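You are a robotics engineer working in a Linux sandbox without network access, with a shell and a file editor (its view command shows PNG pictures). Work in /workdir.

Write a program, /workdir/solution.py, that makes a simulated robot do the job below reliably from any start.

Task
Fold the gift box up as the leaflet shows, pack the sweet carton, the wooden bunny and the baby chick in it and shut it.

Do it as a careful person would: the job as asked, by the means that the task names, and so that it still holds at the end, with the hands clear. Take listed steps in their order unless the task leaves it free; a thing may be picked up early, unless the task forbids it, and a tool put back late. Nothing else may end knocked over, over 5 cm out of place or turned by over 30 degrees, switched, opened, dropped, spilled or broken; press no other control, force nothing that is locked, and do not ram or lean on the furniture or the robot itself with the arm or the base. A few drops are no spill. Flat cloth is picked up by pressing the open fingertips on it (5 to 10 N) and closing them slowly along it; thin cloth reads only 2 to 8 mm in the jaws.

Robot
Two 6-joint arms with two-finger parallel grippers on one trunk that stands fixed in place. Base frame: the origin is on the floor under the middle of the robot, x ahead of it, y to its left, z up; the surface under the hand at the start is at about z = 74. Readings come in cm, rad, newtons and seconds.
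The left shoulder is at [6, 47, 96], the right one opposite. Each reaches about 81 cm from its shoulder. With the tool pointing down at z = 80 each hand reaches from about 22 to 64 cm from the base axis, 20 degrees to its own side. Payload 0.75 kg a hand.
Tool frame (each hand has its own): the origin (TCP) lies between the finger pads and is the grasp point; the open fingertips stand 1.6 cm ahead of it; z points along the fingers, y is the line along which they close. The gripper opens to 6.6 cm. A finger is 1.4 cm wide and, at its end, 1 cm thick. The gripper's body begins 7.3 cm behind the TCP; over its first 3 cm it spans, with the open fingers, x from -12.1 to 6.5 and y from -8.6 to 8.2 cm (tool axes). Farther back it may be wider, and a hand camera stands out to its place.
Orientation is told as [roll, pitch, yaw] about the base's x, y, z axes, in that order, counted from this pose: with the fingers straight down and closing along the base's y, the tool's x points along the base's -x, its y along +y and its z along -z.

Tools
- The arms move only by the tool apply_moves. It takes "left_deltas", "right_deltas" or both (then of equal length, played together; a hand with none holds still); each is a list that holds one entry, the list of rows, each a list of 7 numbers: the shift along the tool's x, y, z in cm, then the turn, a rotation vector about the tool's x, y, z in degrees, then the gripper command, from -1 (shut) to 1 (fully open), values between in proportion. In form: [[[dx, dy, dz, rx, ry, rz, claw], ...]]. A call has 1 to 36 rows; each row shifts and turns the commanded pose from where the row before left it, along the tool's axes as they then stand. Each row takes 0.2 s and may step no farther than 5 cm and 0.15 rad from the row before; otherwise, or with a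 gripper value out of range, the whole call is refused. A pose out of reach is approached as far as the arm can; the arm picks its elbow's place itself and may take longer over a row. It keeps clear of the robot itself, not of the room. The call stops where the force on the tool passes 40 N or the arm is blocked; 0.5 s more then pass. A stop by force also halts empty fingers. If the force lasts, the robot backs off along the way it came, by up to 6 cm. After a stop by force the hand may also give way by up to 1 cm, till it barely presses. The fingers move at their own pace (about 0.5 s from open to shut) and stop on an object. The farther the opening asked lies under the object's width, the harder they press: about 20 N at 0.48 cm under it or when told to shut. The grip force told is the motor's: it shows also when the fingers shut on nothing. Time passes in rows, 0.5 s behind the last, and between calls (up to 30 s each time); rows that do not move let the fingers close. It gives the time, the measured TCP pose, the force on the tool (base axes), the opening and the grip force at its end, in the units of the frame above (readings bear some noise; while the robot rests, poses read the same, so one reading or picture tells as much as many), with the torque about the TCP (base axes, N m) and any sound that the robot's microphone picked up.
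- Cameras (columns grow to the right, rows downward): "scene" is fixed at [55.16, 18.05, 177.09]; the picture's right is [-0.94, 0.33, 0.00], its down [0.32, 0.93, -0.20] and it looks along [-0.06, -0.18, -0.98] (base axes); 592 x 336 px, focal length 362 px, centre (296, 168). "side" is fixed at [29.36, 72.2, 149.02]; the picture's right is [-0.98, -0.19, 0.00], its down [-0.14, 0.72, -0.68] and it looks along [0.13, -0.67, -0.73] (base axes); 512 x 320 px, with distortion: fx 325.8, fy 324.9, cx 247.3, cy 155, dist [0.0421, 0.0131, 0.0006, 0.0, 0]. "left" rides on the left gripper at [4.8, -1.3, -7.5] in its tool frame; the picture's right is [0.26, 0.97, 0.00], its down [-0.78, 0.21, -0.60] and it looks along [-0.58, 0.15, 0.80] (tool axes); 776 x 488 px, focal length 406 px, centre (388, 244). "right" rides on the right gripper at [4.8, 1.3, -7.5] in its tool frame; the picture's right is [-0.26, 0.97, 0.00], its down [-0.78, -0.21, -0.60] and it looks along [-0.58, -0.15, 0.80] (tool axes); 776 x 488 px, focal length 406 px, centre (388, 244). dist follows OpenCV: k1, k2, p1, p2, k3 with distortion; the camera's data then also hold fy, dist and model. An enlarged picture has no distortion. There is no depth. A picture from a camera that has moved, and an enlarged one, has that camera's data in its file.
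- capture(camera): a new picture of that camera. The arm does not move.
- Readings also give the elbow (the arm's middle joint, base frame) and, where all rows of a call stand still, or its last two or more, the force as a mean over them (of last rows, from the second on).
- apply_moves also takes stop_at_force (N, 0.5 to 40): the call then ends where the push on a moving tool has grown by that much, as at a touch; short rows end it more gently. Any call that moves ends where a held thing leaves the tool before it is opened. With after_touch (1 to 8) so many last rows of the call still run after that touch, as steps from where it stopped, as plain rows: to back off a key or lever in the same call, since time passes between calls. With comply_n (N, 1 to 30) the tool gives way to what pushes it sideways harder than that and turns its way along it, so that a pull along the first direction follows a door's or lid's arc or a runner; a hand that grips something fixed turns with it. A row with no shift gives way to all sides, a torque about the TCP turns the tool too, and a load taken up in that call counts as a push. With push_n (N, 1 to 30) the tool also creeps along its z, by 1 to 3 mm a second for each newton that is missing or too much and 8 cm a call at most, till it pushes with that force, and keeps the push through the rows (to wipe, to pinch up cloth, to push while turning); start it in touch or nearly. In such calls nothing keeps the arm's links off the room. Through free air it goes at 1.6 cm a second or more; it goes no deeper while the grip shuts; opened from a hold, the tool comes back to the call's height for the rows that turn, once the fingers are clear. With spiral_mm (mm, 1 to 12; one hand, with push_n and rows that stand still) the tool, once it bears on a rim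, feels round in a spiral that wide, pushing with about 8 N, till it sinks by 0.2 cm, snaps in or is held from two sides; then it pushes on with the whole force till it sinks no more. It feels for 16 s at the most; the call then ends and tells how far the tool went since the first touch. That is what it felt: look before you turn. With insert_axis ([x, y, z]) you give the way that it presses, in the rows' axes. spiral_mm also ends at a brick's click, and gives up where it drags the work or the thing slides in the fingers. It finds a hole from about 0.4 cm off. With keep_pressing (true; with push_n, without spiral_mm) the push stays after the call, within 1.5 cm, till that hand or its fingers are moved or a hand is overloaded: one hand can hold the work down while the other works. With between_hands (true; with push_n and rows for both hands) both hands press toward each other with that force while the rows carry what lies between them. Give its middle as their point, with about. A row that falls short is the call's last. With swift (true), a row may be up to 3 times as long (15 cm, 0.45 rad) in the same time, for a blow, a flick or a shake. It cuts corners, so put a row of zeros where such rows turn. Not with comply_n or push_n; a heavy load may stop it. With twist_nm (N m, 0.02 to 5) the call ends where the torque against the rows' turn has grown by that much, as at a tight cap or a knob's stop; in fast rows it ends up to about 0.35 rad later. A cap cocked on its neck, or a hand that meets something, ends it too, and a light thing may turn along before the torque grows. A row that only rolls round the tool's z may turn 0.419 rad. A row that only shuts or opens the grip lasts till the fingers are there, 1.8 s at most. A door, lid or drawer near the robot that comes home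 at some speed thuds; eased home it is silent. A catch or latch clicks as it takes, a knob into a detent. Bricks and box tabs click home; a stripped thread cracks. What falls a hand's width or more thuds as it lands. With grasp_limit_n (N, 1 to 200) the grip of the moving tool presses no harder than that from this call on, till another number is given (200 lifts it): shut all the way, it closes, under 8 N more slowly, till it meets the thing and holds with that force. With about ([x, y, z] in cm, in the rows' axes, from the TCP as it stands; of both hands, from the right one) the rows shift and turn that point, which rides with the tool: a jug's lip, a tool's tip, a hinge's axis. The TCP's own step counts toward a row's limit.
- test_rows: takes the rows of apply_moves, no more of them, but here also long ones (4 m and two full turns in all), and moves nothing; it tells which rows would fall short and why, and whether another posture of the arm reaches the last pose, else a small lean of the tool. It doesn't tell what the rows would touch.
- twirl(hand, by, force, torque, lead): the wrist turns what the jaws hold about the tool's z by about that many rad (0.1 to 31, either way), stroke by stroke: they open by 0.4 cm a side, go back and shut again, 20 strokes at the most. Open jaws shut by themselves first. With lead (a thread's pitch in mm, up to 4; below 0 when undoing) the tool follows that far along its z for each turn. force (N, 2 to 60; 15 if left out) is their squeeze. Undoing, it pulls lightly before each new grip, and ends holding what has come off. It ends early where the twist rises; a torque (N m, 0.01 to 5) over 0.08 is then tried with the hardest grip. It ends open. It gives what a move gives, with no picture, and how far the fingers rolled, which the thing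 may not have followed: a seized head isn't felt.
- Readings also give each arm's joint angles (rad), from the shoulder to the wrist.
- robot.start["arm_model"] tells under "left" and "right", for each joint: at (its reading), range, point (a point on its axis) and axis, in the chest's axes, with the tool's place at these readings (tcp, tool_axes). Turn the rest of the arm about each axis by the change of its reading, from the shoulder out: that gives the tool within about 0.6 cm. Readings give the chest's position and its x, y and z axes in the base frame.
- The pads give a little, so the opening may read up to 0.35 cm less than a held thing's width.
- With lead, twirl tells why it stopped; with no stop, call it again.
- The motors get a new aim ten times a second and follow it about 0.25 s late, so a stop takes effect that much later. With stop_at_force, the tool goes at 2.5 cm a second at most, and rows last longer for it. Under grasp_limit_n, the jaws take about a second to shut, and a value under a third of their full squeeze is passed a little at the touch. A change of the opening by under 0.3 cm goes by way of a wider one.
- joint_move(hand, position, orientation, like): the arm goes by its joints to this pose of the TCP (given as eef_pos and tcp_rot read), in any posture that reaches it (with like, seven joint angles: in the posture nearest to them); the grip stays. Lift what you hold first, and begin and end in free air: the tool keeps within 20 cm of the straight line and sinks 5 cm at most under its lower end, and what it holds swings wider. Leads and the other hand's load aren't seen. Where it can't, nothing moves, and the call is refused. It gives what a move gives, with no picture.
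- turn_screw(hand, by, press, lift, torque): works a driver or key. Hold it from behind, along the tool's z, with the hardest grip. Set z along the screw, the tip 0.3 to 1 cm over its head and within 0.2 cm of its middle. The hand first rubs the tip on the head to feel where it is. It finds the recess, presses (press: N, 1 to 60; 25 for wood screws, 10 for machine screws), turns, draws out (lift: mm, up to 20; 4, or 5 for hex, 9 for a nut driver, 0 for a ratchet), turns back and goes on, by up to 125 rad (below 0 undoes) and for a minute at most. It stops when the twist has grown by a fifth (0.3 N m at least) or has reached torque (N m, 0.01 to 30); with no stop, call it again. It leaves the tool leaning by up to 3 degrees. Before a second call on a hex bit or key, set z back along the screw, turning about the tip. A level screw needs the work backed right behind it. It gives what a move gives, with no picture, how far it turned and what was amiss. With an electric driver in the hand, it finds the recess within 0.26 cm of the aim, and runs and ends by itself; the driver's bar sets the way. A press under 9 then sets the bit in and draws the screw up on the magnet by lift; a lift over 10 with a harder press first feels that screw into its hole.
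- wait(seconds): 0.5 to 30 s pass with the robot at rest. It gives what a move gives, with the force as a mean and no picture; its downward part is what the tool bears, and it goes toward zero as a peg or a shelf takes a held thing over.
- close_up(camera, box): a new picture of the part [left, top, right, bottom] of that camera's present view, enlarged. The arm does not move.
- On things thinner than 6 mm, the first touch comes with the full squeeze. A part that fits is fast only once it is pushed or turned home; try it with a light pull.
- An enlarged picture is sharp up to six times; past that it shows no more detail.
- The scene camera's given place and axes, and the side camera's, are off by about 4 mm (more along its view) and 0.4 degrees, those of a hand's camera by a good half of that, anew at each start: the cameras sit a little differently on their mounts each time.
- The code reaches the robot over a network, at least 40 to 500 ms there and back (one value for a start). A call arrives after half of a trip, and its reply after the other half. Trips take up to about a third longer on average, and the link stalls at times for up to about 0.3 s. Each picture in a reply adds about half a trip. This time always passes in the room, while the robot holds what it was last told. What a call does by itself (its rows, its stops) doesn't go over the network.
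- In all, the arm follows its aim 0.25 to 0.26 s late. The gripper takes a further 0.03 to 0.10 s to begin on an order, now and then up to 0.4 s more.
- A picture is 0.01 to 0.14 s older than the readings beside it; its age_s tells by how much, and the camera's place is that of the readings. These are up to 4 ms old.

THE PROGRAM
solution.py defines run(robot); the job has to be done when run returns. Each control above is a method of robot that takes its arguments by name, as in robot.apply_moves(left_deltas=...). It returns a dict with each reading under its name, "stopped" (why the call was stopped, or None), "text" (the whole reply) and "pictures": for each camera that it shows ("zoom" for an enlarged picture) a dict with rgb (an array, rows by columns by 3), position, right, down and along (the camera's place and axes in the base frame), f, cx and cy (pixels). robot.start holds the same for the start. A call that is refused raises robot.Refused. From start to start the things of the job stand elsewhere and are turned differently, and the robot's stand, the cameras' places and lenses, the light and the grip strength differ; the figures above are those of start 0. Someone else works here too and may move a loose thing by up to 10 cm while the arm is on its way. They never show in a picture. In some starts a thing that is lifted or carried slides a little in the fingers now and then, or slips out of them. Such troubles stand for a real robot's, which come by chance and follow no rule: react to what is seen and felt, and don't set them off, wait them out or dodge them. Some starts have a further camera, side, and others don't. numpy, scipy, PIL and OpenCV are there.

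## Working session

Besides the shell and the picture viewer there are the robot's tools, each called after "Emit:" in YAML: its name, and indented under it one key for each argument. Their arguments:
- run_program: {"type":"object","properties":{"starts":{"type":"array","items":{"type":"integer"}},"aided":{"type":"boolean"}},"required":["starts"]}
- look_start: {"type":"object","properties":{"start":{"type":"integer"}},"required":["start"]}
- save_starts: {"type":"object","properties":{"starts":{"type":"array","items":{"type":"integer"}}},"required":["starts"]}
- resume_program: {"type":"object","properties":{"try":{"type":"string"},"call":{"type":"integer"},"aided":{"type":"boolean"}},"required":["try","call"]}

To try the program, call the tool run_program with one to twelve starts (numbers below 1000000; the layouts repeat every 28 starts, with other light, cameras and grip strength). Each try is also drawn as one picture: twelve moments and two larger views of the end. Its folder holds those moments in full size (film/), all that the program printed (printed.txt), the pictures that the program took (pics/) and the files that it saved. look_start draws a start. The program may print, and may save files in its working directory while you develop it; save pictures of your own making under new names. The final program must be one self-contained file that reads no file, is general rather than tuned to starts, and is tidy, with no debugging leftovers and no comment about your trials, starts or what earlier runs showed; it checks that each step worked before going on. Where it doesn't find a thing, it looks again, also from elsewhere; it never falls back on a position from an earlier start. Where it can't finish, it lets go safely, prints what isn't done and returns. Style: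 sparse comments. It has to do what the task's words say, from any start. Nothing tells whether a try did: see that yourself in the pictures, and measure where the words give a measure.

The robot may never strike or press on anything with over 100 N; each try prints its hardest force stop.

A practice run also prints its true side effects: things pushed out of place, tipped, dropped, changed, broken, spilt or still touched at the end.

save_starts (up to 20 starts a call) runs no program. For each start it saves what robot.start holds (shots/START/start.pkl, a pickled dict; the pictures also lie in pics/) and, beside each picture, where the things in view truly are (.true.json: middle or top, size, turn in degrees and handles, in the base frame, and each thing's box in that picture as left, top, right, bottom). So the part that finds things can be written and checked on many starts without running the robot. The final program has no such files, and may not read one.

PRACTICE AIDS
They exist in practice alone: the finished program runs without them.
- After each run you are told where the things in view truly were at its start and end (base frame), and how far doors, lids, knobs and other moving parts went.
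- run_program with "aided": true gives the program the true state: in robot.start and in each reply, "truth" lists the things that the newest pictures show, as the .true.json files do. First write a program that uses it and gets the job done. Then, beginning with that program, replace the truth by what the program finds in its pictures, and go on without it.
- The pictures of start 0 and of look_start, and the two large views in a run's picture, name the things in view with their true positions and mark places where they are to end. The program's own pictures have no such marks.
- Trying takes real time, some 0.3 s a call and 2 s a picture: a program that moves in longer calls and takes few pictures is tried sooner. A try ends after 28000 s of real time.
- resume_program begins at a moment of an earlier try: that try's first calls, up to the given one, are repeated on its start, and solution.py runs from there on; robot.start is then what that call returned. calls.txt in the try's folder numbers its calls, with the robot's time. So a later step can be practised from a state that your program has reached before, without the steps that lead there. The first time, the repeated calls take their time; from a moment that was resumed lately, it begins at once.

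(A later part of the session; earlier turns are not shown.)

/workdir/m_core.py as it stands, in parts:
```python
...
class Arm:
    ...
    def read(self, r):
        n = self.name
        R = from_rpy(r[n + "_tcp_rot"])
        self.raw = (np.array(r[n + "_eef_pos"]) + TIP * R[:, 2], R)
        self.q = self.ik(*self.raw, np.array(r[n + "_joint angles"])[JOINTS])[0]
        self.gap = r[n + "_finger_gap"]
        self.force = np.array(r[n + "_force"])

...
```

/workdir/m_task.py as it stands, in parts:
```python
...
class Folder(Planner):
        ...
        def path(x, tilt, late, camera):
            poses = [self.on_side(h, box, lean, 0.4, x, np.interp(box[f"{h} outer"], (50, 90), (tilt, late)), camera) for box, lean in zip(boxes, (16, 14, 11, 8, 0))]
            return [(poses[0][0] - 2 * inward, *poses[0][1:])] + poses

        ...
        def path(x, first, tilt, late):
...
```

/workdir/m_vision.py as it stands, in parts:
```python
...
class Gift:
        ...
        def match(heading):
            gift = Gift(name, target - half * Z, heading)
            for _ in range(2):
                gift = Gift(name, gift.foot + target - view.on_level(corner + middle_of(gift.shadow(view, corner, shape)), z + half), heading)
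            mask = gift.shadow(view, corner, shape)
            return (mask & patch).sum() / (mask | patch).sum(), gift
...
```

View /workdir/runs/081_start2019/film.png

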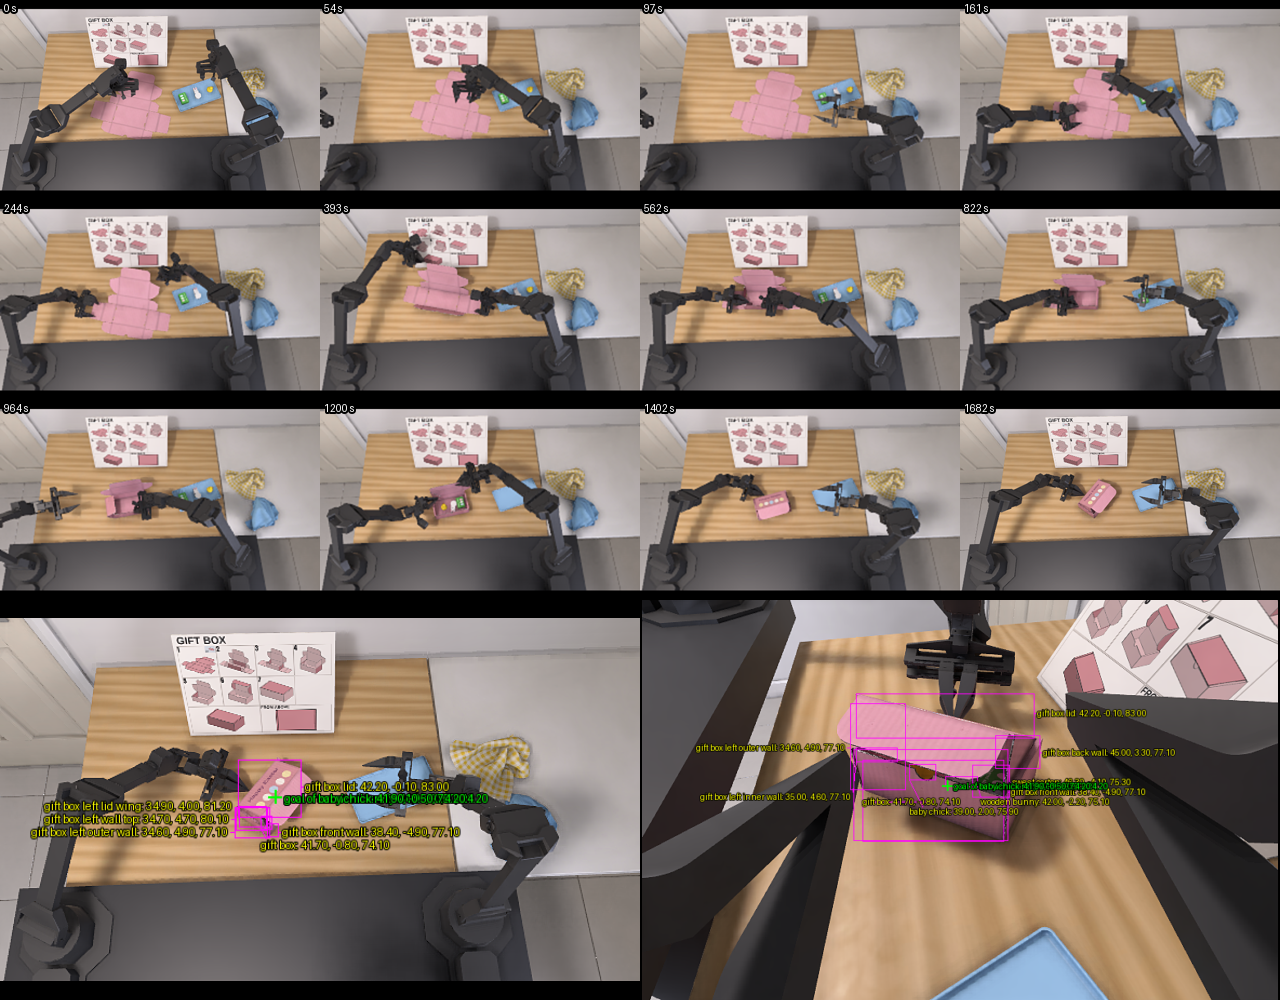

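```bash
cd /workdir && awk '/lift the left side/{n++} n>=1&&n<=4' runs/081_start2029/verbose.txt | cut -c1-120 | head -75; echo; for s in 2016 2018 2040; do echo == $s; awk '/lift the left side/{n++} /raise the left/{n=9} n==1' runs/081_start$s/verbose.txt | cut -c1-120 | tail -12; done
```

```text
353 826s cpu56 30m lift the left side:
   chose left 1.1 [0. 0.] [  1.4  33.  -90. ]

   358 r -5.2 -1.4 3.72 e 0.1 -0.0 0.0 f -1 0 7 g0.1 box(32.7 5.1 11) 
 -> box(32.8 5.2 12)
   chose left 1.1 [0. 0.] []
   366 l 0.8 23.0 0.09 e 0.2 -0.1 -0.1 f -0 0 4 g0.0  
   367 l 0.7 22.3 0.11 e 0.0 -0.1 0.0 f -4 6 3 g0.0  
   368 l 0.7 22.3 0.12 e 0.0 -0.0 0.0 f -3 6 2 g0.0  
   369 l 0.5 18.6 4.67 e -0.2 -0.1 -0.1 f -0 -0 -1 g0.0  
   371 l 0.7 24.5 2.62 e 0.0 -0.0 0.0 f 0 -1 2 g0.0  
 -> 

376 864s cpu58 32m lift the left side:
   chose left 1.1 [0. 0.] []
   379 l 0.6 23.3 0.04 e -0.1 0.1 -0.1 f 0 0 15 g0.0  
   380 l 0.6 23.3 0.07 e -0.1 0.9 0.0 f -8 16 17 g0.0  
   381 l 0.6 23.3 0.07 e -0.1 0.9 0.0 f -9 16 16 g0.0  
   382 l 0.6 23.3 0.11 e -0.1 0.9 0.1 f -8 15 15 g0.0  
   383 l 0.8 22.2 0.15 e 0.1 -0.1 0.1 f -2 6 8 g0.0  
   384 l 0.8 22.2 0.11 e 0.1 -0.1 0.1 f -0 6 6 g0.0  
   385 l 0.8 22.2 0.09 e 0.1 -0.1 0.0 f -1 7 10 g0.0  
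   386 l 0.8 22.2 0.09 e 0.1 -0.0 0.0 f -2 8 10 g0.0  
   387 l 0.5 18.5 4.67 e -0.2 -0.1 -0.1 f 0 1 -2 g0.0  
   389 l 0.7 24.5 2.55 e 0.0 0.0 -0.0 f -0 -1 1 g0.0  
 -> 

394 894s cpu59 33m lift the left side:
   chose left 1.1 [0. 0.] []
   397 l 0.5 23.3 0.08 e -0.2 0.1 -0.1 f 1 1 15 g0.0  
   398 l 0.6 23.3 0.11 e -0.1 0.9 0.0 f -9 14 17 g0.0  
   399 l 0.6 23.3 0.11 e -0.1 0.9 0.0 f -8 13 14 g0.0  
   400 l 0.6 23.2 0.11 e -0.1 0.9 0.0 f -7 12 14 g0.0  
   401 l 0.8 22.2 0.25 e 0.2 -0.1 0.2 f -2 7 2 g0.0  
   402 l 0.9 22.2 0.24 e 0.2 -0.2 0.2 f -1 5 6 g0.0  
   403 l 0.8 22.3 0.15 e 0.1 -0.1 0.1 f -1 5 5 g0.0  
   404 l 0.8 22.3 0.12 e 0.1 0.0 0.0 f -2 6 6 g0.0  
   405 l 0.7 18.6 4.76 e -0.0 -0.0 -0.0 f 0 0 -2 g0.0  
   407 l 0.8 24.4 2.63 e 0.1 -0.1 0.0 f 0 -1 1 g0.0  
 -> 

412 924s cpu60 34m lift the left side:
   chose left 1.1 [0. 0.] []
   416 l 0.7 23.1 0.10 e 0.1 -0.1 -0.1 f 1 1 8 g0.0  
   417 l 0.8 23.1 0.11 e 0.1 0.7 0.0 f -5 13 13 g0.0  
   418 l 0.8 22.2 0.19 e 0.1 -0.1 0.1 f -3 6 2 g0.0  
   419 l 0.8 22.2 0.18 e 0.2 -0.1 0.1 f -1 5 7 g0.0  
   420 l 0.9 22.2 0.16 e 0.2 -0.1 0.1 f -1 6 6 g0.0  
   421 l 0.8 22.3 0.10 e 0.1 0.0 0.0 f -1 7 6 g0.0  
   422 l 0.4 18.4 4.78 e -0.3 -0.2 -0.0 f 1 0 -1 g0.0  
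   424 l 0.7 24.5 2.55 e -0.0 -0.0 -0.1 f 0 -2 0 g0.0  
 -> 


== 2016

   449 r -5.3 -1.4 3.66 e -0.1 -0.0 -0.0 f -3 -3 8 g0.2  
 -> 
   chose left 2.2 [0. 0.] []
   457 l 0.8 23.1 0.05 e 0.1 -0.0 -0.1 f -1 0 7 g0.0  
   458 l 0.8 23.1 0.04 e 0.1 0.7 -0.0 f -5 12 11 g0.0  
   459 l 0.8 22.2 0.07 e 0.1 -0.1 0.0 f -0 5 5 g0.0  
   460 l 0.8 22.2 0.06 e 0.1 -0.0 0.0 f -3 6 6 g0.0  
   461 l 1.0 18.6 4.99 e 0.3 0.1 0.2 f -2 4 5 g0.0 LT6 LI60 
   463 l 0.7 24.6 2.52 e 0.0 0.1 -0.1 f 0 0 2 g0.0 LT1 LI33 
 -> LT5 LI23

== 2018
   355 r -5.2 -1.3 3.81 e 0.1 0.1 0.1 f -1 -0 8 g0.2  
 -> 
   chose left 2.3 [0. 0.] []
   362 l 0.6 23.4 0.04 e -0.1 0.2 -0.1 f 0 1 10 g0.0  
   363 l 0.6 23.4 0.05 e -0.1 1.0 0.0 f -10 15 15 g0.0  
   364 l 0.6 23.4 0.08 e -0.1 1.0 0.0 f -8 14 14 g0.0  
   365 l 0.7 22.2 0.08 e -0.0 -0.2 0.0 f -2 7 4 g0.0  
   366 l 0.7 22.2 0.08 e -0.0 -0.0 0.0 f -4 7 6 g0.0  
   367 l 0.5 18.4 4.60 e -0.2 -0.1 -0.1 f -0 -0 -2 g0.0  
   369 l 0.8 24.5 2.58 e 0.1 0.0 -0.0 f 3 -1 -2 g0.0  
 -> LI-3 box(37.9 2.3 8)

== 2040
   365 r -5.4 -1.4 3.67 e -0.2 0.0 -0.0 f -2 -2 6 g0.2 box(35.0 4.3 9) 
 -> 
   chose left 1.8 [0. 0.] []
   372 l 0.7 23.3 0.08 e -0.0 0.1 -0.1 f 2 2 12 g0.0  
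   373 l 0.7 23.3 0.09 e -0.0 0.9 0.0 f -6 13 12 g0.0  
   374 l 0.6 23.2 0.10 e -0.0 0.9 0.0 f -6 10 11 g0.0  
   375 l 0.7 22.3 0.10 e 0.0 -0.1 0.0 f -1 7 2 g0.0  
   376 l 0.7 22.3 0.10 e 0.0 -0.0 0.0 f -3 5 4 g0.0  
   377 l 0.6 18.5 4.67 e -0.1 -0.1 -0.1 f 1 -0 -3 g0.0  
   379 l 0.7 24.5 2.47 e 0.0 0.0 -0.1 f 1 -0 1 g0.0  
 -> LT-7 LI0
```

```bash
cd /workdir && for d in runs/07[4-9]_* runs/08[01]_*; do [ -f $d/log.txt ] && grep -o -E "^[0-9]+ [0-9]+s cpu[0-9]+ [0-9]+m" $d/log.txt | tail -1 | awk -v d=$d '{s=$2+0;m=$4+0; if (s>0) printf "%s %.1f  ", substr(d,6), m*60/s}'; done; echo; cat > cnt.py <<'E'
import sys,re,glob,collections
C=collections.Counter();N=collections.Counter()
for f in sorted(glob.glob(f'runs/{sys.argv[1]}_*/log.txt')):
    c=collections.Counter(m[1] for l in open(f) if (m:=re.match(r'\d+ \d+s cpu\d+ \d+m ([^:]+):',l)))
    print(f[14:-8],{k:v for k,v in c.items() if v>(2 if k=='raise the back wall' else 1)})
E
python3 cnt.py 081
```

```text
074_start33 0.9  077_start1 1.8  077_start1000 6.3  077_start1003 1.8  077_start1006 1.9  077_start1014 6.3  077_start1015 1.8  077_start1016 6.3  077_start1017 1.8  077_start1019 6.5  077_start1022 5.5  077_start1024 1.7  077_start1025 1.8  080_start1016 8.8  080_start1022 3.5  081_start2016 2.0  081_start2018 1.9  081_start2019 1.9  081_start2020 1.8  081_start2021 1.8  081_start2028 1.9  081_start2029 2.2  081_start2031 1.9  081_start2032 1.9  081_start2037 2.0  081_start2039 2.0  081_start2040 1.9  
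2016 {'lift the back wall': 4, 'lift the front wall': 2}
2018 {'lift the back wall': 2, 'lift the left side': 2}
2019 {'lift the back wall': 2, 'shut the lid': 13}
2020 {'shut the lid': 13}
2021 {'lift the back wall': 2}
2028 {'lift the front wall': 2, 'shut the lid': 13}
2029 {'lift the back wall': 2, 'lift the left side': 13}
2031 {'lift the back wall': 2, 'roll the right side in': 2, 'click the left side home': 2, 'pack the bunny': 2}
2032 {'lift the back wall': 2, 'lift the front wall': 2, 'shut the lid': 8}
2037 {'crease the right side': 3, 'roll the right side in': 4, 'move the box for the rest': 2, 'roll the left side in': 3, 'click the left side home': 2}
2039 {'lift the back wall': 4, 'roll the left side in': 13}
2040 {'lift the back wall': 2, 'lift the left side': 2}
```

```bash
cd /workdir && python3 - <<'E'
import glob,re,os,collections
R=collections.defaultdict(list)
for d in sorted(glob.glob('runs/0[4-8]*_start*')):
    try:
        L=open(d+'/calls.txt').read().strip().split('\n')
    except: continue
    f=d+'/log.txt'
    if not os.path.exists(f): continue
    cks=sorted(glob.glob(d+'/ck_*.pkl'),key=os.path.getmtime)
    T={int(m[1]):int(m[2]) for l in open(f) if (m:=re.match(r'(\d+) (\d+)s',l))}
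    P=[(T[n],os.path.getmtime(c)) for c in cks if (n:=int(c.split('ck_')[1][:-4])) in T]
    if len(P)>1 and P[-1][0]>P[0][0]: R[d[5:8]].append('%s:%.1f(%ds)'%(d[14:],(P[-1][1]-P[0][1])/(P[-1][0]-P[0][0]),P[-1][0]-P[0][0]))
for k,v in R.items(): print(k,len(glob.glob(f'runs/{k}_*')),*v[:6])
E
ls runs/081_start2029 | head -5; ls runs/081_start2029/pics | wc -l; tail -3 runs/081_start2029/calls.txt | cut -c1-200; nproc
```

```text
063 6 10:4.3(169s) 15:1.3(53s) 2:1.5(191s) 21:1.1(118s) 22:1.4(82s)
066 8 0:1.7(175s) 15:1.5(439s) 18:6.4(877s) 19:2.1(920s) 2:2.1(934s) 21:1.7(184s)
067 12 0:2.4(925s) 12:2.3(136s) 15:2.2(275s) 21:2.2(400s) 25:2.3(101s) 27:6.9(11s)
068 12 0:1.9(941s) 13:1.9(888s) 15:1.9(972s) 21:1.7(478s) 24:1.9(1136s) 3:1.9(1097s)
074 1 33:2.0(652s)
077 12 1:1.8(1375s) 1000:6.5(432s) 1003:1.9(286s) 1006:1.9(1450s) 1014:6.5(454s) 1015:1.8(1269s)
080 8 1016:5.0(31s) 1022:5.0(188s)
081 12 2016:1.9(1458s) 2018:1.9(1402s) 2019:1.9(1596s) 2020:1.8(1558s) 2021:1.8(1432s) 2028:1.8(1602s)
calls.txt
ck_116.pkl
ck_126.pkl
ck_138.pkl
ck_171.pkl
384
559 1184.8 s capture
560 1185.5 s close_up
561 1185.7 s close_up
2
```

```bash
cd /workdir && awk '/move the box for the rest/{f=1} f' runs/081_start2039/verbose.txt | cut -c1-130 | sed -n 1,50p; grep -n -E "Ba[0-9]|Li-?[0-9]" runs/081_start2039/log.txt | cut -c1-150 | head -12
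```

```text
383 831s cpu58 29m move the box for the rest:
   384 l -5.7 4.2 7.87 e -0.0 0.0 -0.0 f 2 -3 -2 g3.0  
   chose left 2.7 [55.  5.] []

   389 l 5.5 5.0 17.53 e 0.2 0.0 -0.0 f -1 2 -0 g0.1  
   390 l 0.7 -2.4 20.41 e -0.0 0.1 -0.2 f 4 -2 -1 g0.1 box(34.8 4.2 8 z76.9 t0) 
   391 l 5.1 10.7 21.52 e -0.1 -0.0 -0.1 f 3 -1 -1 g6.6 box(35.0 4.0 8) 
 -> LBE86 box(35.1 4.0 8)

395 867s cpu59 30m lift the left side:
   chose left 1.9 [0. 0.] [  1.4  33.  -90. ]

   400 r -5.4 -1.2 3.78 e -0.1 0.2 0.1 f -2 -3 9 g0.2  
 -> 
   chose left 1.9 [0. 0.] []
   407 l 0.5 23.4 0.06 e -0.2 0.2 -0.1 f 1 0 9 g0.0  
   408 l 0.6 23.3 0.07 e -0.1 0.9 0.0 f -7 11 12 g0.0  
   409 l 0.7 22.9 0.10 e -0.0 0.5 0.0 f -2 3 2 g0.0  
   410 l 0.7 22.3 0.13 e -0.0 -0.1 0.1 f -1 5 1 g0.0  
   411 l 0.7 22.3 0.12 e -0.0 -0.1 0.1 f -2 5 4 g0.0  
   412 l 0.7 22.3 0.12 e -0.0 -0.1 0.1 f -2 5 8 g0.0  
   413 l 0.6 22.3 0.06 e -0.1 -0.0 0.0 f 0 6 6 g0.0  
   414 l 0.6 22.3 0.06 e -0.1 0.0 0.0 f -1 5 7 g0.0  
   415 l 0.8 19.0 4.89 e 0.1 0.3 0.1 f -3 5 3 g0.0 LT9 LI53 
   417 l 0.6 24.5 2.59 e -0.1 0.0 -0.0 f 1 -1 1 g0.0 LT0 LI28 
 -> LT2 LI21

422 907s cpu61 31m raise the left side:
   chose left 1.1 [-1.2 -8.5 25.9] []
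   426 l -0.9 6.8 7.22 e 0.3 0.0 0.0 f -1 2 2 g0.0 LW73 LO78 LT11 LI88 
   427 l -1.3 15.7 6.55 e -0.1 0.1 -0.0 f 2 -3 -1 g0.0 LW65 LO68 LT9 LI91 
   428 l travel Ba83 Li-2
 -> Li-4 LW56 LO64 LT7 LI92 box(35.4 4.0 8)

432 929s cpu62 32m roll the left side in:
   chose left 0.3 [ 1.1 24.1 30.  30.7] []
   435 l travel LW50 LO64 LI89
   436 l 1.4 7.9 5.64 e 0.3 0.2 0.1 f -3 5 3 g3.1 LFE90 LBE90 LW56 LO90 LI99 
   437 l 1.4 8.0 5.00 e 0.3 0.1 0.0 f -1 4 2 g2.6 LI117 
   438 l 1.3 8.2 4.26 e 0.2 0.2 0.1 f -2 3 1 g2.2 LI136 
 [STOP 439 stopped in row 3 (left hand): the held thing left the tool; the comman]   440 l 1.3 8.4 4.05 e 0.2 -0.1 0.5 f 1 -1 0 g1
   441 l 1.2 8.8 4.38 e 0.2 -0.0 0.5 f 2 -4 -7 g0.6 LT50 LI127 
   442 l 1.2 8.7 3.42 e 0.1 -0.1 0.7 f 1 -0 7 g0.6 LT54 LI125 
   443 l -1.0 8.6 8.35 e 0.2 -0.2 0.9 f 2 -4 -2 g2.5 LFE88 LBE87 LO58 LT26 LI77 
 -> Ba85 Li-2 LO59

449 970s cpu67 34m roll the left side in:
   chose left 0.3 [ 1.  21.6 28.4 30.6] []
   456 l 1.3 7.8 6.16 e 0.3 0.0 0.6 f -2 3 1 g3.0 LBE89 LO89 LI74 
   457 l 1.2 7.8 5.57 e 0.2 -0.0 0.6 f 0 4 2 g2.6 LT30 LI89 
3:72 127s cpu20 4m lift the back wall: l1.3 -> Ba2 Li-2 box(37.1 16.9 5)
4:95 165s cpu21 6m lift the back wall: l0.9 -> Li1 Tu2
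5:112 195s cpu22 7m lift the back wall: l1.3 -> Ba13 LBE-2 LW9 RFE2 box(37.3 16.7 3)
6:134 231s cpu23 8m raise the back wall: l+-0.1 r+-19.4 -> Fr2 LT-4 l0.1 -> Ba42 Li4 Tu-0 LW14 RBE2
7:154 279s cpu30 10m raise the back wall: l0.8 -> Ba70 RI2
8:164 311s cpu31 11m move the box for the front wall: l2.7 -> Ba74 Tu-2 RBE0 box(42.1 11.9 -0)
10:207 400s cpu35 14m fold the back: l+1.8 ->  l2.1 -> Ba87 Li9
11:228 448s cpu38 16m fold the front: l1.1 -> Fr89 Ba83 Tu0 LFE8 RFE-0 box(43.7 11.6 -6) !q0.82@239 Fr 88.7/78.6 
12:239 483s cpu40 17m move the box for the right side: l2.7 -> Fr91 Ba85 Li7 Tu-2 box(38.6 12.1 -4) !q0.80@251 Fr 91.1/78.2 
13:251 520s cpu41 18m fold the left back ear: l+0.5 -> Ba81 RFE2 l0.6 -> Ba78 LFE4 LBE86 LW15
15:281 594s cpu47 21m fold the right back ear: r+1.1 -> Ba76 RFE5 r1.0 -> RBE89
17:313 673s cpu50 24m square the back wall: r0.4 -> Ba87 RI0
```

```bash
cd /workdir && head -16 runs/081_start2037/log.txt | cut -c1-170; awk '/raise the right side/{f=1} f' runs/081_start2037/verbose.txt | cut -c1-130 | sed -n 1,62p
```

```text
cal [ 34.   17.5 -11.3] [ 33.1  17.9 -10. ] ['chick', 'carton', 'bunny']
42 87s cpu19 3m lift the back wall: l+0.8 -> box(34.0 17.5 -11) l1.1 -> Ba12 Li-2 box(34.2 17.3 -14)
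74 152s cpu21 5m raise the back wall: l+-0.1 r+-0.7 -> RBE2 l0.3 -> Ba45 Li1 RFE2
95 209s cpu27 7m raise the back wall: l0.8 -> Ba78 Li2
105 246s cpu27 8m move the box for the front wall: l2.7 -> Li-0 RBE-1 RO3 RT3 RI3 box(40.5 17.2 -0)
117 283s cpu29 9m lift the front wall: l+0.2 r+-1.0 ->  l0.3 -> Fr55 box(40.8 17.1 -3)
150 354s cpu36 12m fold the back: l+1.3 -> LW2 RO1 l2.0 -> Ba86 Li9
171 406s cpu39 14m fold the front: l0.9 -> Fr81 box(42.2 16.8 -7)
181 442s cpu41 16m move the box for the right side: l2.7 -> Li7 box(32.8 14.8 -13)
193 481s cpu42 17m fold the left back ear: l+0.8 -> Fr91 Ba80 box(32.0 15.2 -12) l0.9 -> Ba76 LBE86 RFE1
213 532s cpu46 19m fold the left front ear: l0.8 -> LFE90 LW-0 RT1 RI1
223 565s cpu49 20m fold the right back ear: r+0.8 -> Li5 LBE85 RBE-3 box(32.4 15.0 -13) r0.8 -> Tu-2 LFE89 RBE88
245 623s cpu53 22m fold the right front ear: r0.9 -> RFE88 RT-1 RI-1
256 664s cpu55 24m square the back wall: r-0.3 r+-0.3 -> Ba74 box(32.5 14.9 -14) r-0.4 -> Ba87
277 713s cpu60 26m lift the right side: r0.8 -> LFE86 RBE91 RO2 RT2 RI20
292 744s cpu61 27m raise the right side: r1.4 -> RO45 RT12 RI31
292 744s cpu61 27m raise the right side:
   chose right 1.4 [-1.2 -8.5 25.9] []
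   296 r -1.0 -6.6 7.49 e 0.2 0.1 0.3 f 0 -5 3 g0.0 RO86 RT50 RI28 
   297 r -1.1 -15.5 6.54 e 0.1 0.1 -0.1 f 1 4 -2 g0.0 RO46 RT27 RI14 
 -> RO45 RT12 RI31

302 769s cpu62 27m crease the right side:
   chose right 0.7 [ -0.1  13.1  21.3 180. ] []
   306 r -0.1 -9.7 7.27 e 0.1 -0.2 0.0 f -2 -6 0 g0.0 RO87 
   307 r -0.1 -9.1 6.38 e 0.0 -0.1 -0.5 f 2 -3 9 g0.0 RO85 RT88 
   308 r -0.1 -9.0 6.34 e 0.0 0.0 -0.6 f 2 -1 24 g0.0 RBE93 RO87 RT91 RI7 
   309 r -0.1 -8.7 6.35 e 0.0 0.3 -0.6 f -1 -4 18 g0.0 RBE100 RO90 
   310 r -0.1 -8.5 6.34 e 0.1 0.5 -0.6 f 1 -1 25 g0.0 RFE108 RBE102 
   311 r -0.1 -8.4 6.32 e 0.1 0.6 -0.6 f -2 -6 20 g0.0 RFE117 
   313 r -0.2 -13.9 11.08 e -0.1 0.1 0.2 f 2 6 -1 g0.0 RFE89 RBE88 RO52 RT54 RI14 
 -> Li3 Tu0 RW-2 RO51 RT42 RI41

319 813s cpu64 29m roll the right side in:
   chose right 0.1 [-0.9 25.5  8.3 15.9] []
   320 l -5.7 5.4 7.70 e -0.3 0.1 -0.1 f 1 -1 -3 g3.0 Fr81 
   chose right 0.1 [-0.9 26.3  8.5 15.7] [  2.6  34.5 -90. ]

   326 l -5.2 2.7 3.75 e 0.0 0.0 0.1 f 1 -1 9 g0.1 Fr89 Ba81 box(32.5 14.8 -15) 
 -> Ba83 LBE83 RT32 RI37
   chose right 0.1 [-1.1 26.1  8.5 13.9] []
   333 r travel RO44 RT71 RI18
   337 r -1.0 -7.2 6.87 e 0.2 0.6 1.3 f -2 -6 7 g3.0 RBE93 RO90 RT75 RI10 
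   338 r -1.0 -7.2 6.60 e 0.2 0.7 1.6 f -2 -7 11 g2.6 RFE93 RBE95 
 FAILED the side wall does not go between the fingers   340 l -5.7 5.7 7.77 e -0.2 0.1 -0.0 f 2 -1 -2 g3.0 Fr81 RFE89 RBE88 RO46 R
   343 r travel RO48 RT55 RI14
 -> Fr82 Li6 LFE90 LBE87 LI2 RW0 RO49 RT29 RI42

348 882s cpu76 31m crease the right side:
   chose right 0.7 [ -0.1  15.   20.8 180. ] [  1.4  34.1 -90. ]

   353 l -5.8 1.2 3.67 e -0.6 -0.2 -0.0 f -5 2 12 g0.2 Fr91 Ba79 box(31.8 14.8 -16) 
 -> Fr90 Ba81 Tu-2 LBE85 LW-2 box(32.1 14.8 -16)
   chose right 0.7 [ -0.1  15.1  19.7 180. ] []
   361 r -0.0 -9.1 6.98 e 0.1 -0.1 -0.0 f -3 -7 1 g0.0 RO84 RT58 
   362 r -0.1 -9.0 6.47 e -0.0 0.0 -0.4 f 0 -7 11 g0.0 RBE90 RO82 RT78 RI18 
   363 r -0.1 -9.0 6.42 e 0.0 0.0 -0.5 f 1 2 25 g0.0  
   364 r -0.1 -8.6 6.43 e 0.0 0.4 -0.5 f 0 -5 18 g0.0 RBE99 RO86 RI15 
   365 r -0.1 -8.3 6.38 e 0.0 0.7 -0.5 f 0 -4 20 g0.0 RBE106 RO88 RT81 RI12 
   366 r -0.1 -8.1 6.37 e 0.0 0.9 -0.5 f -2 -3 20 g0.0 Ba81 RFE97 RBE112 RO91 RI9 
   368 r -0.1 -14.0 11.09 e 0.0 -0.0 0.2 f 2 6 -2 g0.0 RFE89 RBE88 RO52 RT55 RI14 
 -> Fr92 LFE88 RO52 RT41 RI30

374 939s cpu80 33m crease the right side:
   chose right 0.7 [ -0.   14.9  20.2 180. ] []
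   377 r travel box(32.1 14.8 -17)
   378 r 0.1 -9.0 6.97 e 0.1 -0.1 0.0 f -1 -6 1 g0.0 RO84 RT60 
   379 r -0.1 -9.1 6.44 e -0.1 -0.1 -0.5 f 1 -6 11 g0.0 RO78 RT81 RI18 
   380 r -0.1 -9.1 6.40 e -0.1 -0.1 -0.5 f 0 2 22 g0.0  
   381 r -0.1 -8.5 6.38 e -0.1 0.5 -0.5 f 1 3 19 g0.0 RBE102 RO84 RT86 RI11 
   382 r -0.1 -7.9 6.30 e -0.1 1.1 -0.6 f 2 -3 17 g0.0 Ba84 RBE117 RO90 RT88 RI6 
   384 r -0.1 -13.9 11.02 e -0.1 0.1 0.1 f 2 5 -1 g0.0 RBE88 RO52 RT55 RI14 
 -> Ba85 LW-0

390 981s cpu82 35m roll the right side in:
   chose right 0.1 [-0.8 26.3  6.3 12.4] []
   393 r travel RT64
   397 r -0.8 -7.9 5.58 e 0.0 -0.2 0.0 f -2 -6 1 g3.1 RO88 RT81 RI20 
```

```bash
cd /workdir && grep -h -A2 "roll the left" runs/081_*/verbose.txt runs/077_*/verbose.txt | grep chose | sort | uniq | head -30 | cut -c1-70; echo; grep -o -h "SHORT [0-9]* .\{0,175\}" runs/081_start2039/log.txt runs/081_start2037/log.txt | sed 's/hand out of reach, approached as far as the arm can//' | head -12; awk '/lift the back/{n++} n>=3' runs/081_start2039/verbose.txt | cut -c1-130 | sed -n 1,42p
```

```text
   chose left -0.0 [-0.8 22.2 10.3 23. ] [  2.3  35.8 -90. ]
   chose left -0.1 [-0.8 21.7 15.5 17.3] [  2.   38.3 -90. ]
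   chose left -0.2 [-1.1 21.4 11.8 21.1] [  2.3  36.7 -90. ]
   chose left -0.4 [-1.4 21.7 12.  20.8] [  2.6  34.2 -90. ]
   chose left 0.2 [-0.8 21.9 25.6 28.5] []
   chose left 0.2 [-1.1 21.2 11.7 23. ] [  1.7  37.5 -90. ]
   chose left 0.3 [ 1.  21.6 28.4 30.6] []
   chose left 0.3 [ 1.1 24.1 30.  30.7] []
   chose left 0.3 [ 1.1 26.7 29.7 30.7] []
   chose left 0.3 [ 3.1 26.5 29.8 28.4] []
   chose left 0.3 [-0.6 18.9 25.4 28.3] []
   chose left 0.3 [-1.3 22.   5.4 12.2] []
   chose left 0.4 [ 1.  29.6 33.  26.3] []
   chose left 0.4 [ 1.2 30.4 35.9 28.2] []
   chose left 0.4 [ 1.5 28.9 31.5 25. ] []
   chose left 0.4 [-0.9 22.4  8.1 14.8] []
   chose left 0.4 [-1.  22.7  7.1 14.4] []
   chose left 0.5 [ 0.6 27.1 29.  30.1] []
   chose left 0.5 [ 0.8 26.3 31.9 26. ] []
   chose left 0.5 [-0.7 21.5  7.5  9.7] [  5.1  24.5 -90. ]
   chose left 0.5 [-0.9 21.6 26.2 25. ] []
   chose left 0.5 [-1.  22.2  8.2 13.8] []
   chose left 0.5 [-1.4 22.1  3.6 16.7] []
   chose left 0.6 [-0.8 22.1  7.7 16.8] []
   chose left 0.6 [-0.9 22.2  9.  15. ] []
   chose left 0.6 [-1.  21.3  6.  16.6] []
   chose left 0.6 [-1.  21.9  8.  18. ] []
   chose left 0.7 [ 0.9 28.9 33.5 25.9] []
   chose left 0.7 [ 1.1 29.6 38.2 26.4] []

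SHORT 470 ["left : row 19 (row 19: the arm would meet the robot's body; short by 1.1 cm and 0.122 rad)"] ] FAILED the left hand fell s
SHORT 471 ["left : row 1 (row 1: the arm would meet the robot's body; short by 4.6 cm and 0.14 rad)"] ] [SHORT 472 ["left hand out of 
SHORT 473 ["left : row 1 (row 1: the arm would meet the robot's body; short by 4.8 cm and 0.14 rad)"] ] -> LW55 LT10 LI91
SHORT 513 ["left : row 19 (row 19: the arm would meet the robot's body; short by 0.8 cm and 0.122 rad)"] ] FAILED the left hand fell s
SHORT 562 ["left : row 4 (row 4: the arm would meet the robot's body; short by 0.5 cm and 0.0 rad)"] ] FAILED the left hand fell short
SHORT 594 ["left : row 5 (row 5: the arm would meet the robot's body; short by 0.3 cm and 0.0 rad)"] ] FAILED the left hand fell short
SHORT 645 ["left : row 3 (row 3: the arm would meet the robot's body; short by 0.3 cm and 0.0 rad)"] ] FAILED the left hand fell short
SHORT 646 ["left : row 1 (row 1: the arm would meet the robot's body; short by 0.6 cm and 0.035 rad)"] ] -> LBE86 LO57 LT15 LI97
SHORT 695 ["left : row 3 (row 3: the arm would meet the robot's body; short by 0.3 cm and 0.0 rad)"] ] FAILED the left hand fell short
SHORT 696 ["left : row 1 (row 1: the arm would meet the robot's body; short by 0.9 cm and 0.017 rad)"] ] -> LT14 LI96 box(36.5 5.6 10)
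SHORT 541 ["left : row 12 (row 12: the arm would meet the robot's body; short by 1.8 cm and 0.122 rad)"] ] FAILED the left hand fell s
SHORT 542 ["left : row 18 (row 18: the arm would meet the robot's body; short by 0.6 cm and 0.052 rad)"] ] [SHORT 543 ["left hand out 
95 165s cpu21 6m lift the back wall:
   chose left 0.9 [10.3 -1. ] []
   98 l 22.0 11.4 0.01 e -0.2 -0.0 -0.2 f 1 -0 14 g0.0  
   99 l 21.3 11.1 0.07 e -0.0 -0.0 0.1 f 9 0 -2 g0.0  
   100 l 21.3 11.1 0.06 e -0.0 0.0 0.1 f 8 2 -2 g0.0  
   101 r -1.4 -6.2 0.61 e -0.3 0.1 -0.1 f 0 -1 20 g6.6  
   102 l 21.2 11.2 0.63 e -0.1 0.0 -0.1 f -3 3 -0 g0.0 Ba2 Tu-5 LW6 
   103 l 18.8 10.8 7.21 e 0.0 -0.3 0.3 f 10 -0 -1 g0.0 Ba14 Li16 Tu0 LW34 
   105 l 20.2 10.1 2.86 e -0.7 -1.0 -0.1 f -7 2 1 g0.0 Ba-0 Li2 LW14 
   106 l 23.3 12.2 3.03 e 0.0 0.2 0.1 f -8 1 0 g0.0  
   107 r -1.4 -6.2 0.62 e -0.3 0.1 -0.1 f 0 0 19 g6.6  
 -> Li1 Tu2

112 195s cpu22 7m lift the back wall:
   chose left 1.3 [14.] []
   117 l 23.6 9.7 0.06 e -0.1 0.1 -0.2 f -1 1 10 g0.0  
   118 l 23.6 8.8 0.09 e -0.1 0.0 0.0 f -6 6 4 g0.0  
   119 l 23.6 8.7 0.10 e -0.1 -0.1 0.0 f -6 7 4 g0.0  
   120 r -1.5 -6.2 0.65 e -0.4 0.1 -0.1 f 2 1 20 g6.6  
   121 l 23.7 8.1 1.04 e -0.0 -0.8 0.3 f 8 0 -2 g0.0 Li6 box(37.1 16.7 4) 
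   122 l 23.1 7.8 4.54 e -0.1 -1.0 0.2 f 6 -0 -2 g0.0 Ba8 Li11 
   123 l 21.3 7.5 8.61 e -0.3 -1.1 0.1 f 6 -0 -3 g0.0 Ba21 Li15 
   125 l 18.8 7.5 12.05 e -0.3 -1.0 0.1 f 5 1 -2 g0.0 Ba35 
   127 l 21.3 7.4 8.75 e -0.3 -1.2 0.3 f -4 2 1 g0.0 Ba26 Li10 
   128 l 21.8 11.3 8.49 e 0.2 0.2 0.0 f 6 -2 -2 g0.0 Ba11 Li4 
   129 r -1.4 -6.3 0.64 e -0.4 0.0 -0.1 f -1 -4 21 g6.6  
 -> Ba13 LBE-2 LW9 RFE2 box(37.3 16.7 3)

134 231s cpu23 8m raise the back wall:
   135 r -1.3 -6.1 1.94 e -0.2 0.0 0.0 f 2 4 -3 g6.6 box(37.4 16.6 3 z74.7 t7) 
   136 r travel box(37.4 16.6 3 z75.1 t10)
   chose left -0.1 [-3.  42.7 88.1  0.3 48.9 90.6] [  0.   18.5   0.   15.7 -90. ]
   chose right -19.4 [-54.9  51.7 115.2 -69.4  88.6 100.8] [  0.   18.6   0.  -14.8 -90. ]
   137 r travel box(37.4 16.6 3 z74.8 t8)

   140 r 0.0 -18.3 0.29 e 0.0 0.1 -0.1 f 3 3 15 g6.6 box(37.3 16.6 3) 
 -> Fr2 LT-4
   chose left 0.1 [-1.7 37.4 98.   0.9 48.5 88.4] []
   147 l 5.2 5.1 17.84 e 0.2 0.1 0.0 f 5 -0 -2 g0.0 Ba87 Li13 RT4 RI4 box(37.3 16.5 3 z76.0 t7) 
   149 l 19.8 11.2 10.49 e 0.1 0.2 0.0 f 5 -1 -2 g0.0 Li5 RT-1 RI1 box(37.3 16.6 3) 
   150 l travel Ba42
 -> Ba42 Li4 Tu-0 LW14 RBE2
```

```bash
cd /workdir && awk '/pack the bunny/{f=1} /fold the left wing/{f=0} f' runs/081_start2021/verbose.txt | cut -c1-190; awk '/pack the bunny/{f=1} /pack the chick/{f=0} f' runs/081_start2020/verbose.txt | cut -c1-190; echo; for s in 2016 2018 2019 2020 2021 2028 2029 2031 2032 2040; do echo -n "$s: "; awk '/crease the|roll the|raise the (left|right)/{f=1} /lift the|pack the|move the|click/{f=0} f' runs/081_start$s/verbose.txt | grep -E "^ +[0-9]+ [lr] " | python3 -c "
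import sys,re
S={};o=[]
for l in sys.stdin:
    S.update({k:int(v) for k,v in re.findall(r'\b([LR][OTI])(-?\d+)',l)})
    m=re.match(r' +\d+ ([lr]) \S+ (\S+) (\S+) e',l)
    if m and abs(abs(float(m[2]))-13.9)<.6 and float(m[3])>10: h=m[1].upper();o.append('%s %s/%s/%s'%(h,S.get(h+'O'),S.get(h+'T'),S.get(h+'I')))
print(*o,sep=' | ')"; done
```

```text
457 1147s cpu65 38m pack the bunny:
   chose right 0.6 [-17.6   0.    0.   -1.   -1.8] []

   465 r 10.0 -27.6 0.97 e -0.2 0.0 -0.0 f -1 -1 4 g3.3  
   466 r 10.1 -27.5 9.03 e -0.0 0.1 0.0 f -1 0 -2 g3.3 bunny(11.8 -28.1 9.3 -112 t0) 
   467 r travel bunny(1.4 1.0 9.2 -92 t3)
   470 r -0.5 1.2 2.46 e -0.4 -0.1 0.2 f -2 -4 6 g3.2 bunny(1.2 1.0 2.3 -92 t3) 
   471 r -0.3 0.1 1.05 e -0.2 0.1 0.3 f -2 -4 2 g3.2 box(37.0 -1.1 11) carton(0.6 -1.7 2.1 18 t90) bunny(1.4 2.2 1.0 -93 t1) 
   472 r -0.2 1.3 9.23 e -0.1 -0.0 -0.1 f 0 -0 -2 g4.0 box(37.1 -1.8 11) carton(0.6 -1.7 2.1 19 t90) 
 -> box(37.1 -1.6 12)
 -> Fr88 box(37.2 -1.9 12)
 {10 pics bu(0.2 3.0|1.5 2.7 t0) ca(-0.1 -0.9|0.5 -1.7 t90) }
482 1233s cpu70 39m pack the chick:
   chose right -0.0 [-22.4   1.8  90.    0.5  -0.2] []
   chose left -40.1 [-35.4 -16.4   0.  -15.3 -13.3] []

   498 r 7.1 -32.3 0.74 e -0.2 0.1 -0.3 f -0 -0 2 g3.3  
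   499 r 7.3 -32.3 8.98 e -0.0 0.1 -0.0 f -1 -0 -2 g3.2 chick(7.9 -32.5 10.4 -35 t6) 
   500 r travel chick(0.6 4.3 10.3 -14 t6)
   501 r 0.4 4.7 2.57 e -0.1 0.2 0.4 f -2 -2 6 g3.2 chick(0.6 4.4 3.7 -13 t6) 
   502 r 0.5 4.9 2.23 e 0.0 0.9 1.4 f -4 0 15 g3.2 chick(0.8 4.6 3.6 -14 t13) 
   503 r 0.5 4.5 9.24 e -0.0 0.0 0.0 f 0 1 -2 g4.0 box(37.0 -1.3 10) bunny(1.7 2.2 1.0 -97 t0) chick(2.8 6.8 1.3 -30 t127) 
 -> box(37.2 -1.4 10)
 {9 pics ch(2.4 6.1|2.8 6.9 t127) bu(0.2 2.6|1.6 2.3 t0) ca(-0.2 -1.3|0.5 -2.0 t90) }
423 1102s cpu63 36m pack the bunny:
   chose right 0.9 [-23.4   1.4 180.   -7.6   3.9] []

   436 r 20.6 -22.7 1.42 e 0.2 -0.0 0.1 f -1 -1 2 g3.3  
   437 r 20.5 -22.9 9.51 e 0.1 -0.2 0.2 f 0 -0 -3 g3.3 bunny(19.3 -23.7 9.4 118 t0) 
   439 r travel bunny(-0.7 1.3 9.6 88 t9)
   443 r 1.1 1.0 2.62 e 0.0 -0.3 -0.0 f -1 -1 1 g3.3 bunny(-0.3 0.9 2.5 88 t8) 
   444 r 1.3 0.0 1.43 e 0.2 0.0 0.3 f -3 -5 3 g3.3 carton(0.5 -5.0 1.2 -182 t0) bunny(-0.1 0.0 1.3 87 t6) 
   445 r 1.1 1.2 9.76 e 0.0 -0.1 0.1 f -0 -0 -2 g4.1 carton(0.5 -6.3 1.2 -181 t0) bunny(-0.2 -0.1 1.0 86 t0) 
 -> 
 {8 pics bu(1.6 -0.1|-0.3 -0.1 t0) ca(0.5 -6.4|0.5 -6.3 t0) }

2016: R 50/50/35 | L 51/56/46
2018: R 52/54/45 | L 50/55/39
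2019: R 51/54/38 | L 51/57/38
2020: R 50/54/37 | L 51/57/37
2021: R 51/54/36 | L 51/54/40
2028: R 50/53/39 | L 51/55/44
2029: R 50/50/38
2031: R 51/54/36 | L 50/53/43
2032: R 50/56/37 | L 51/56/40
2040: R 50/53/41 | L 50/56/40
```

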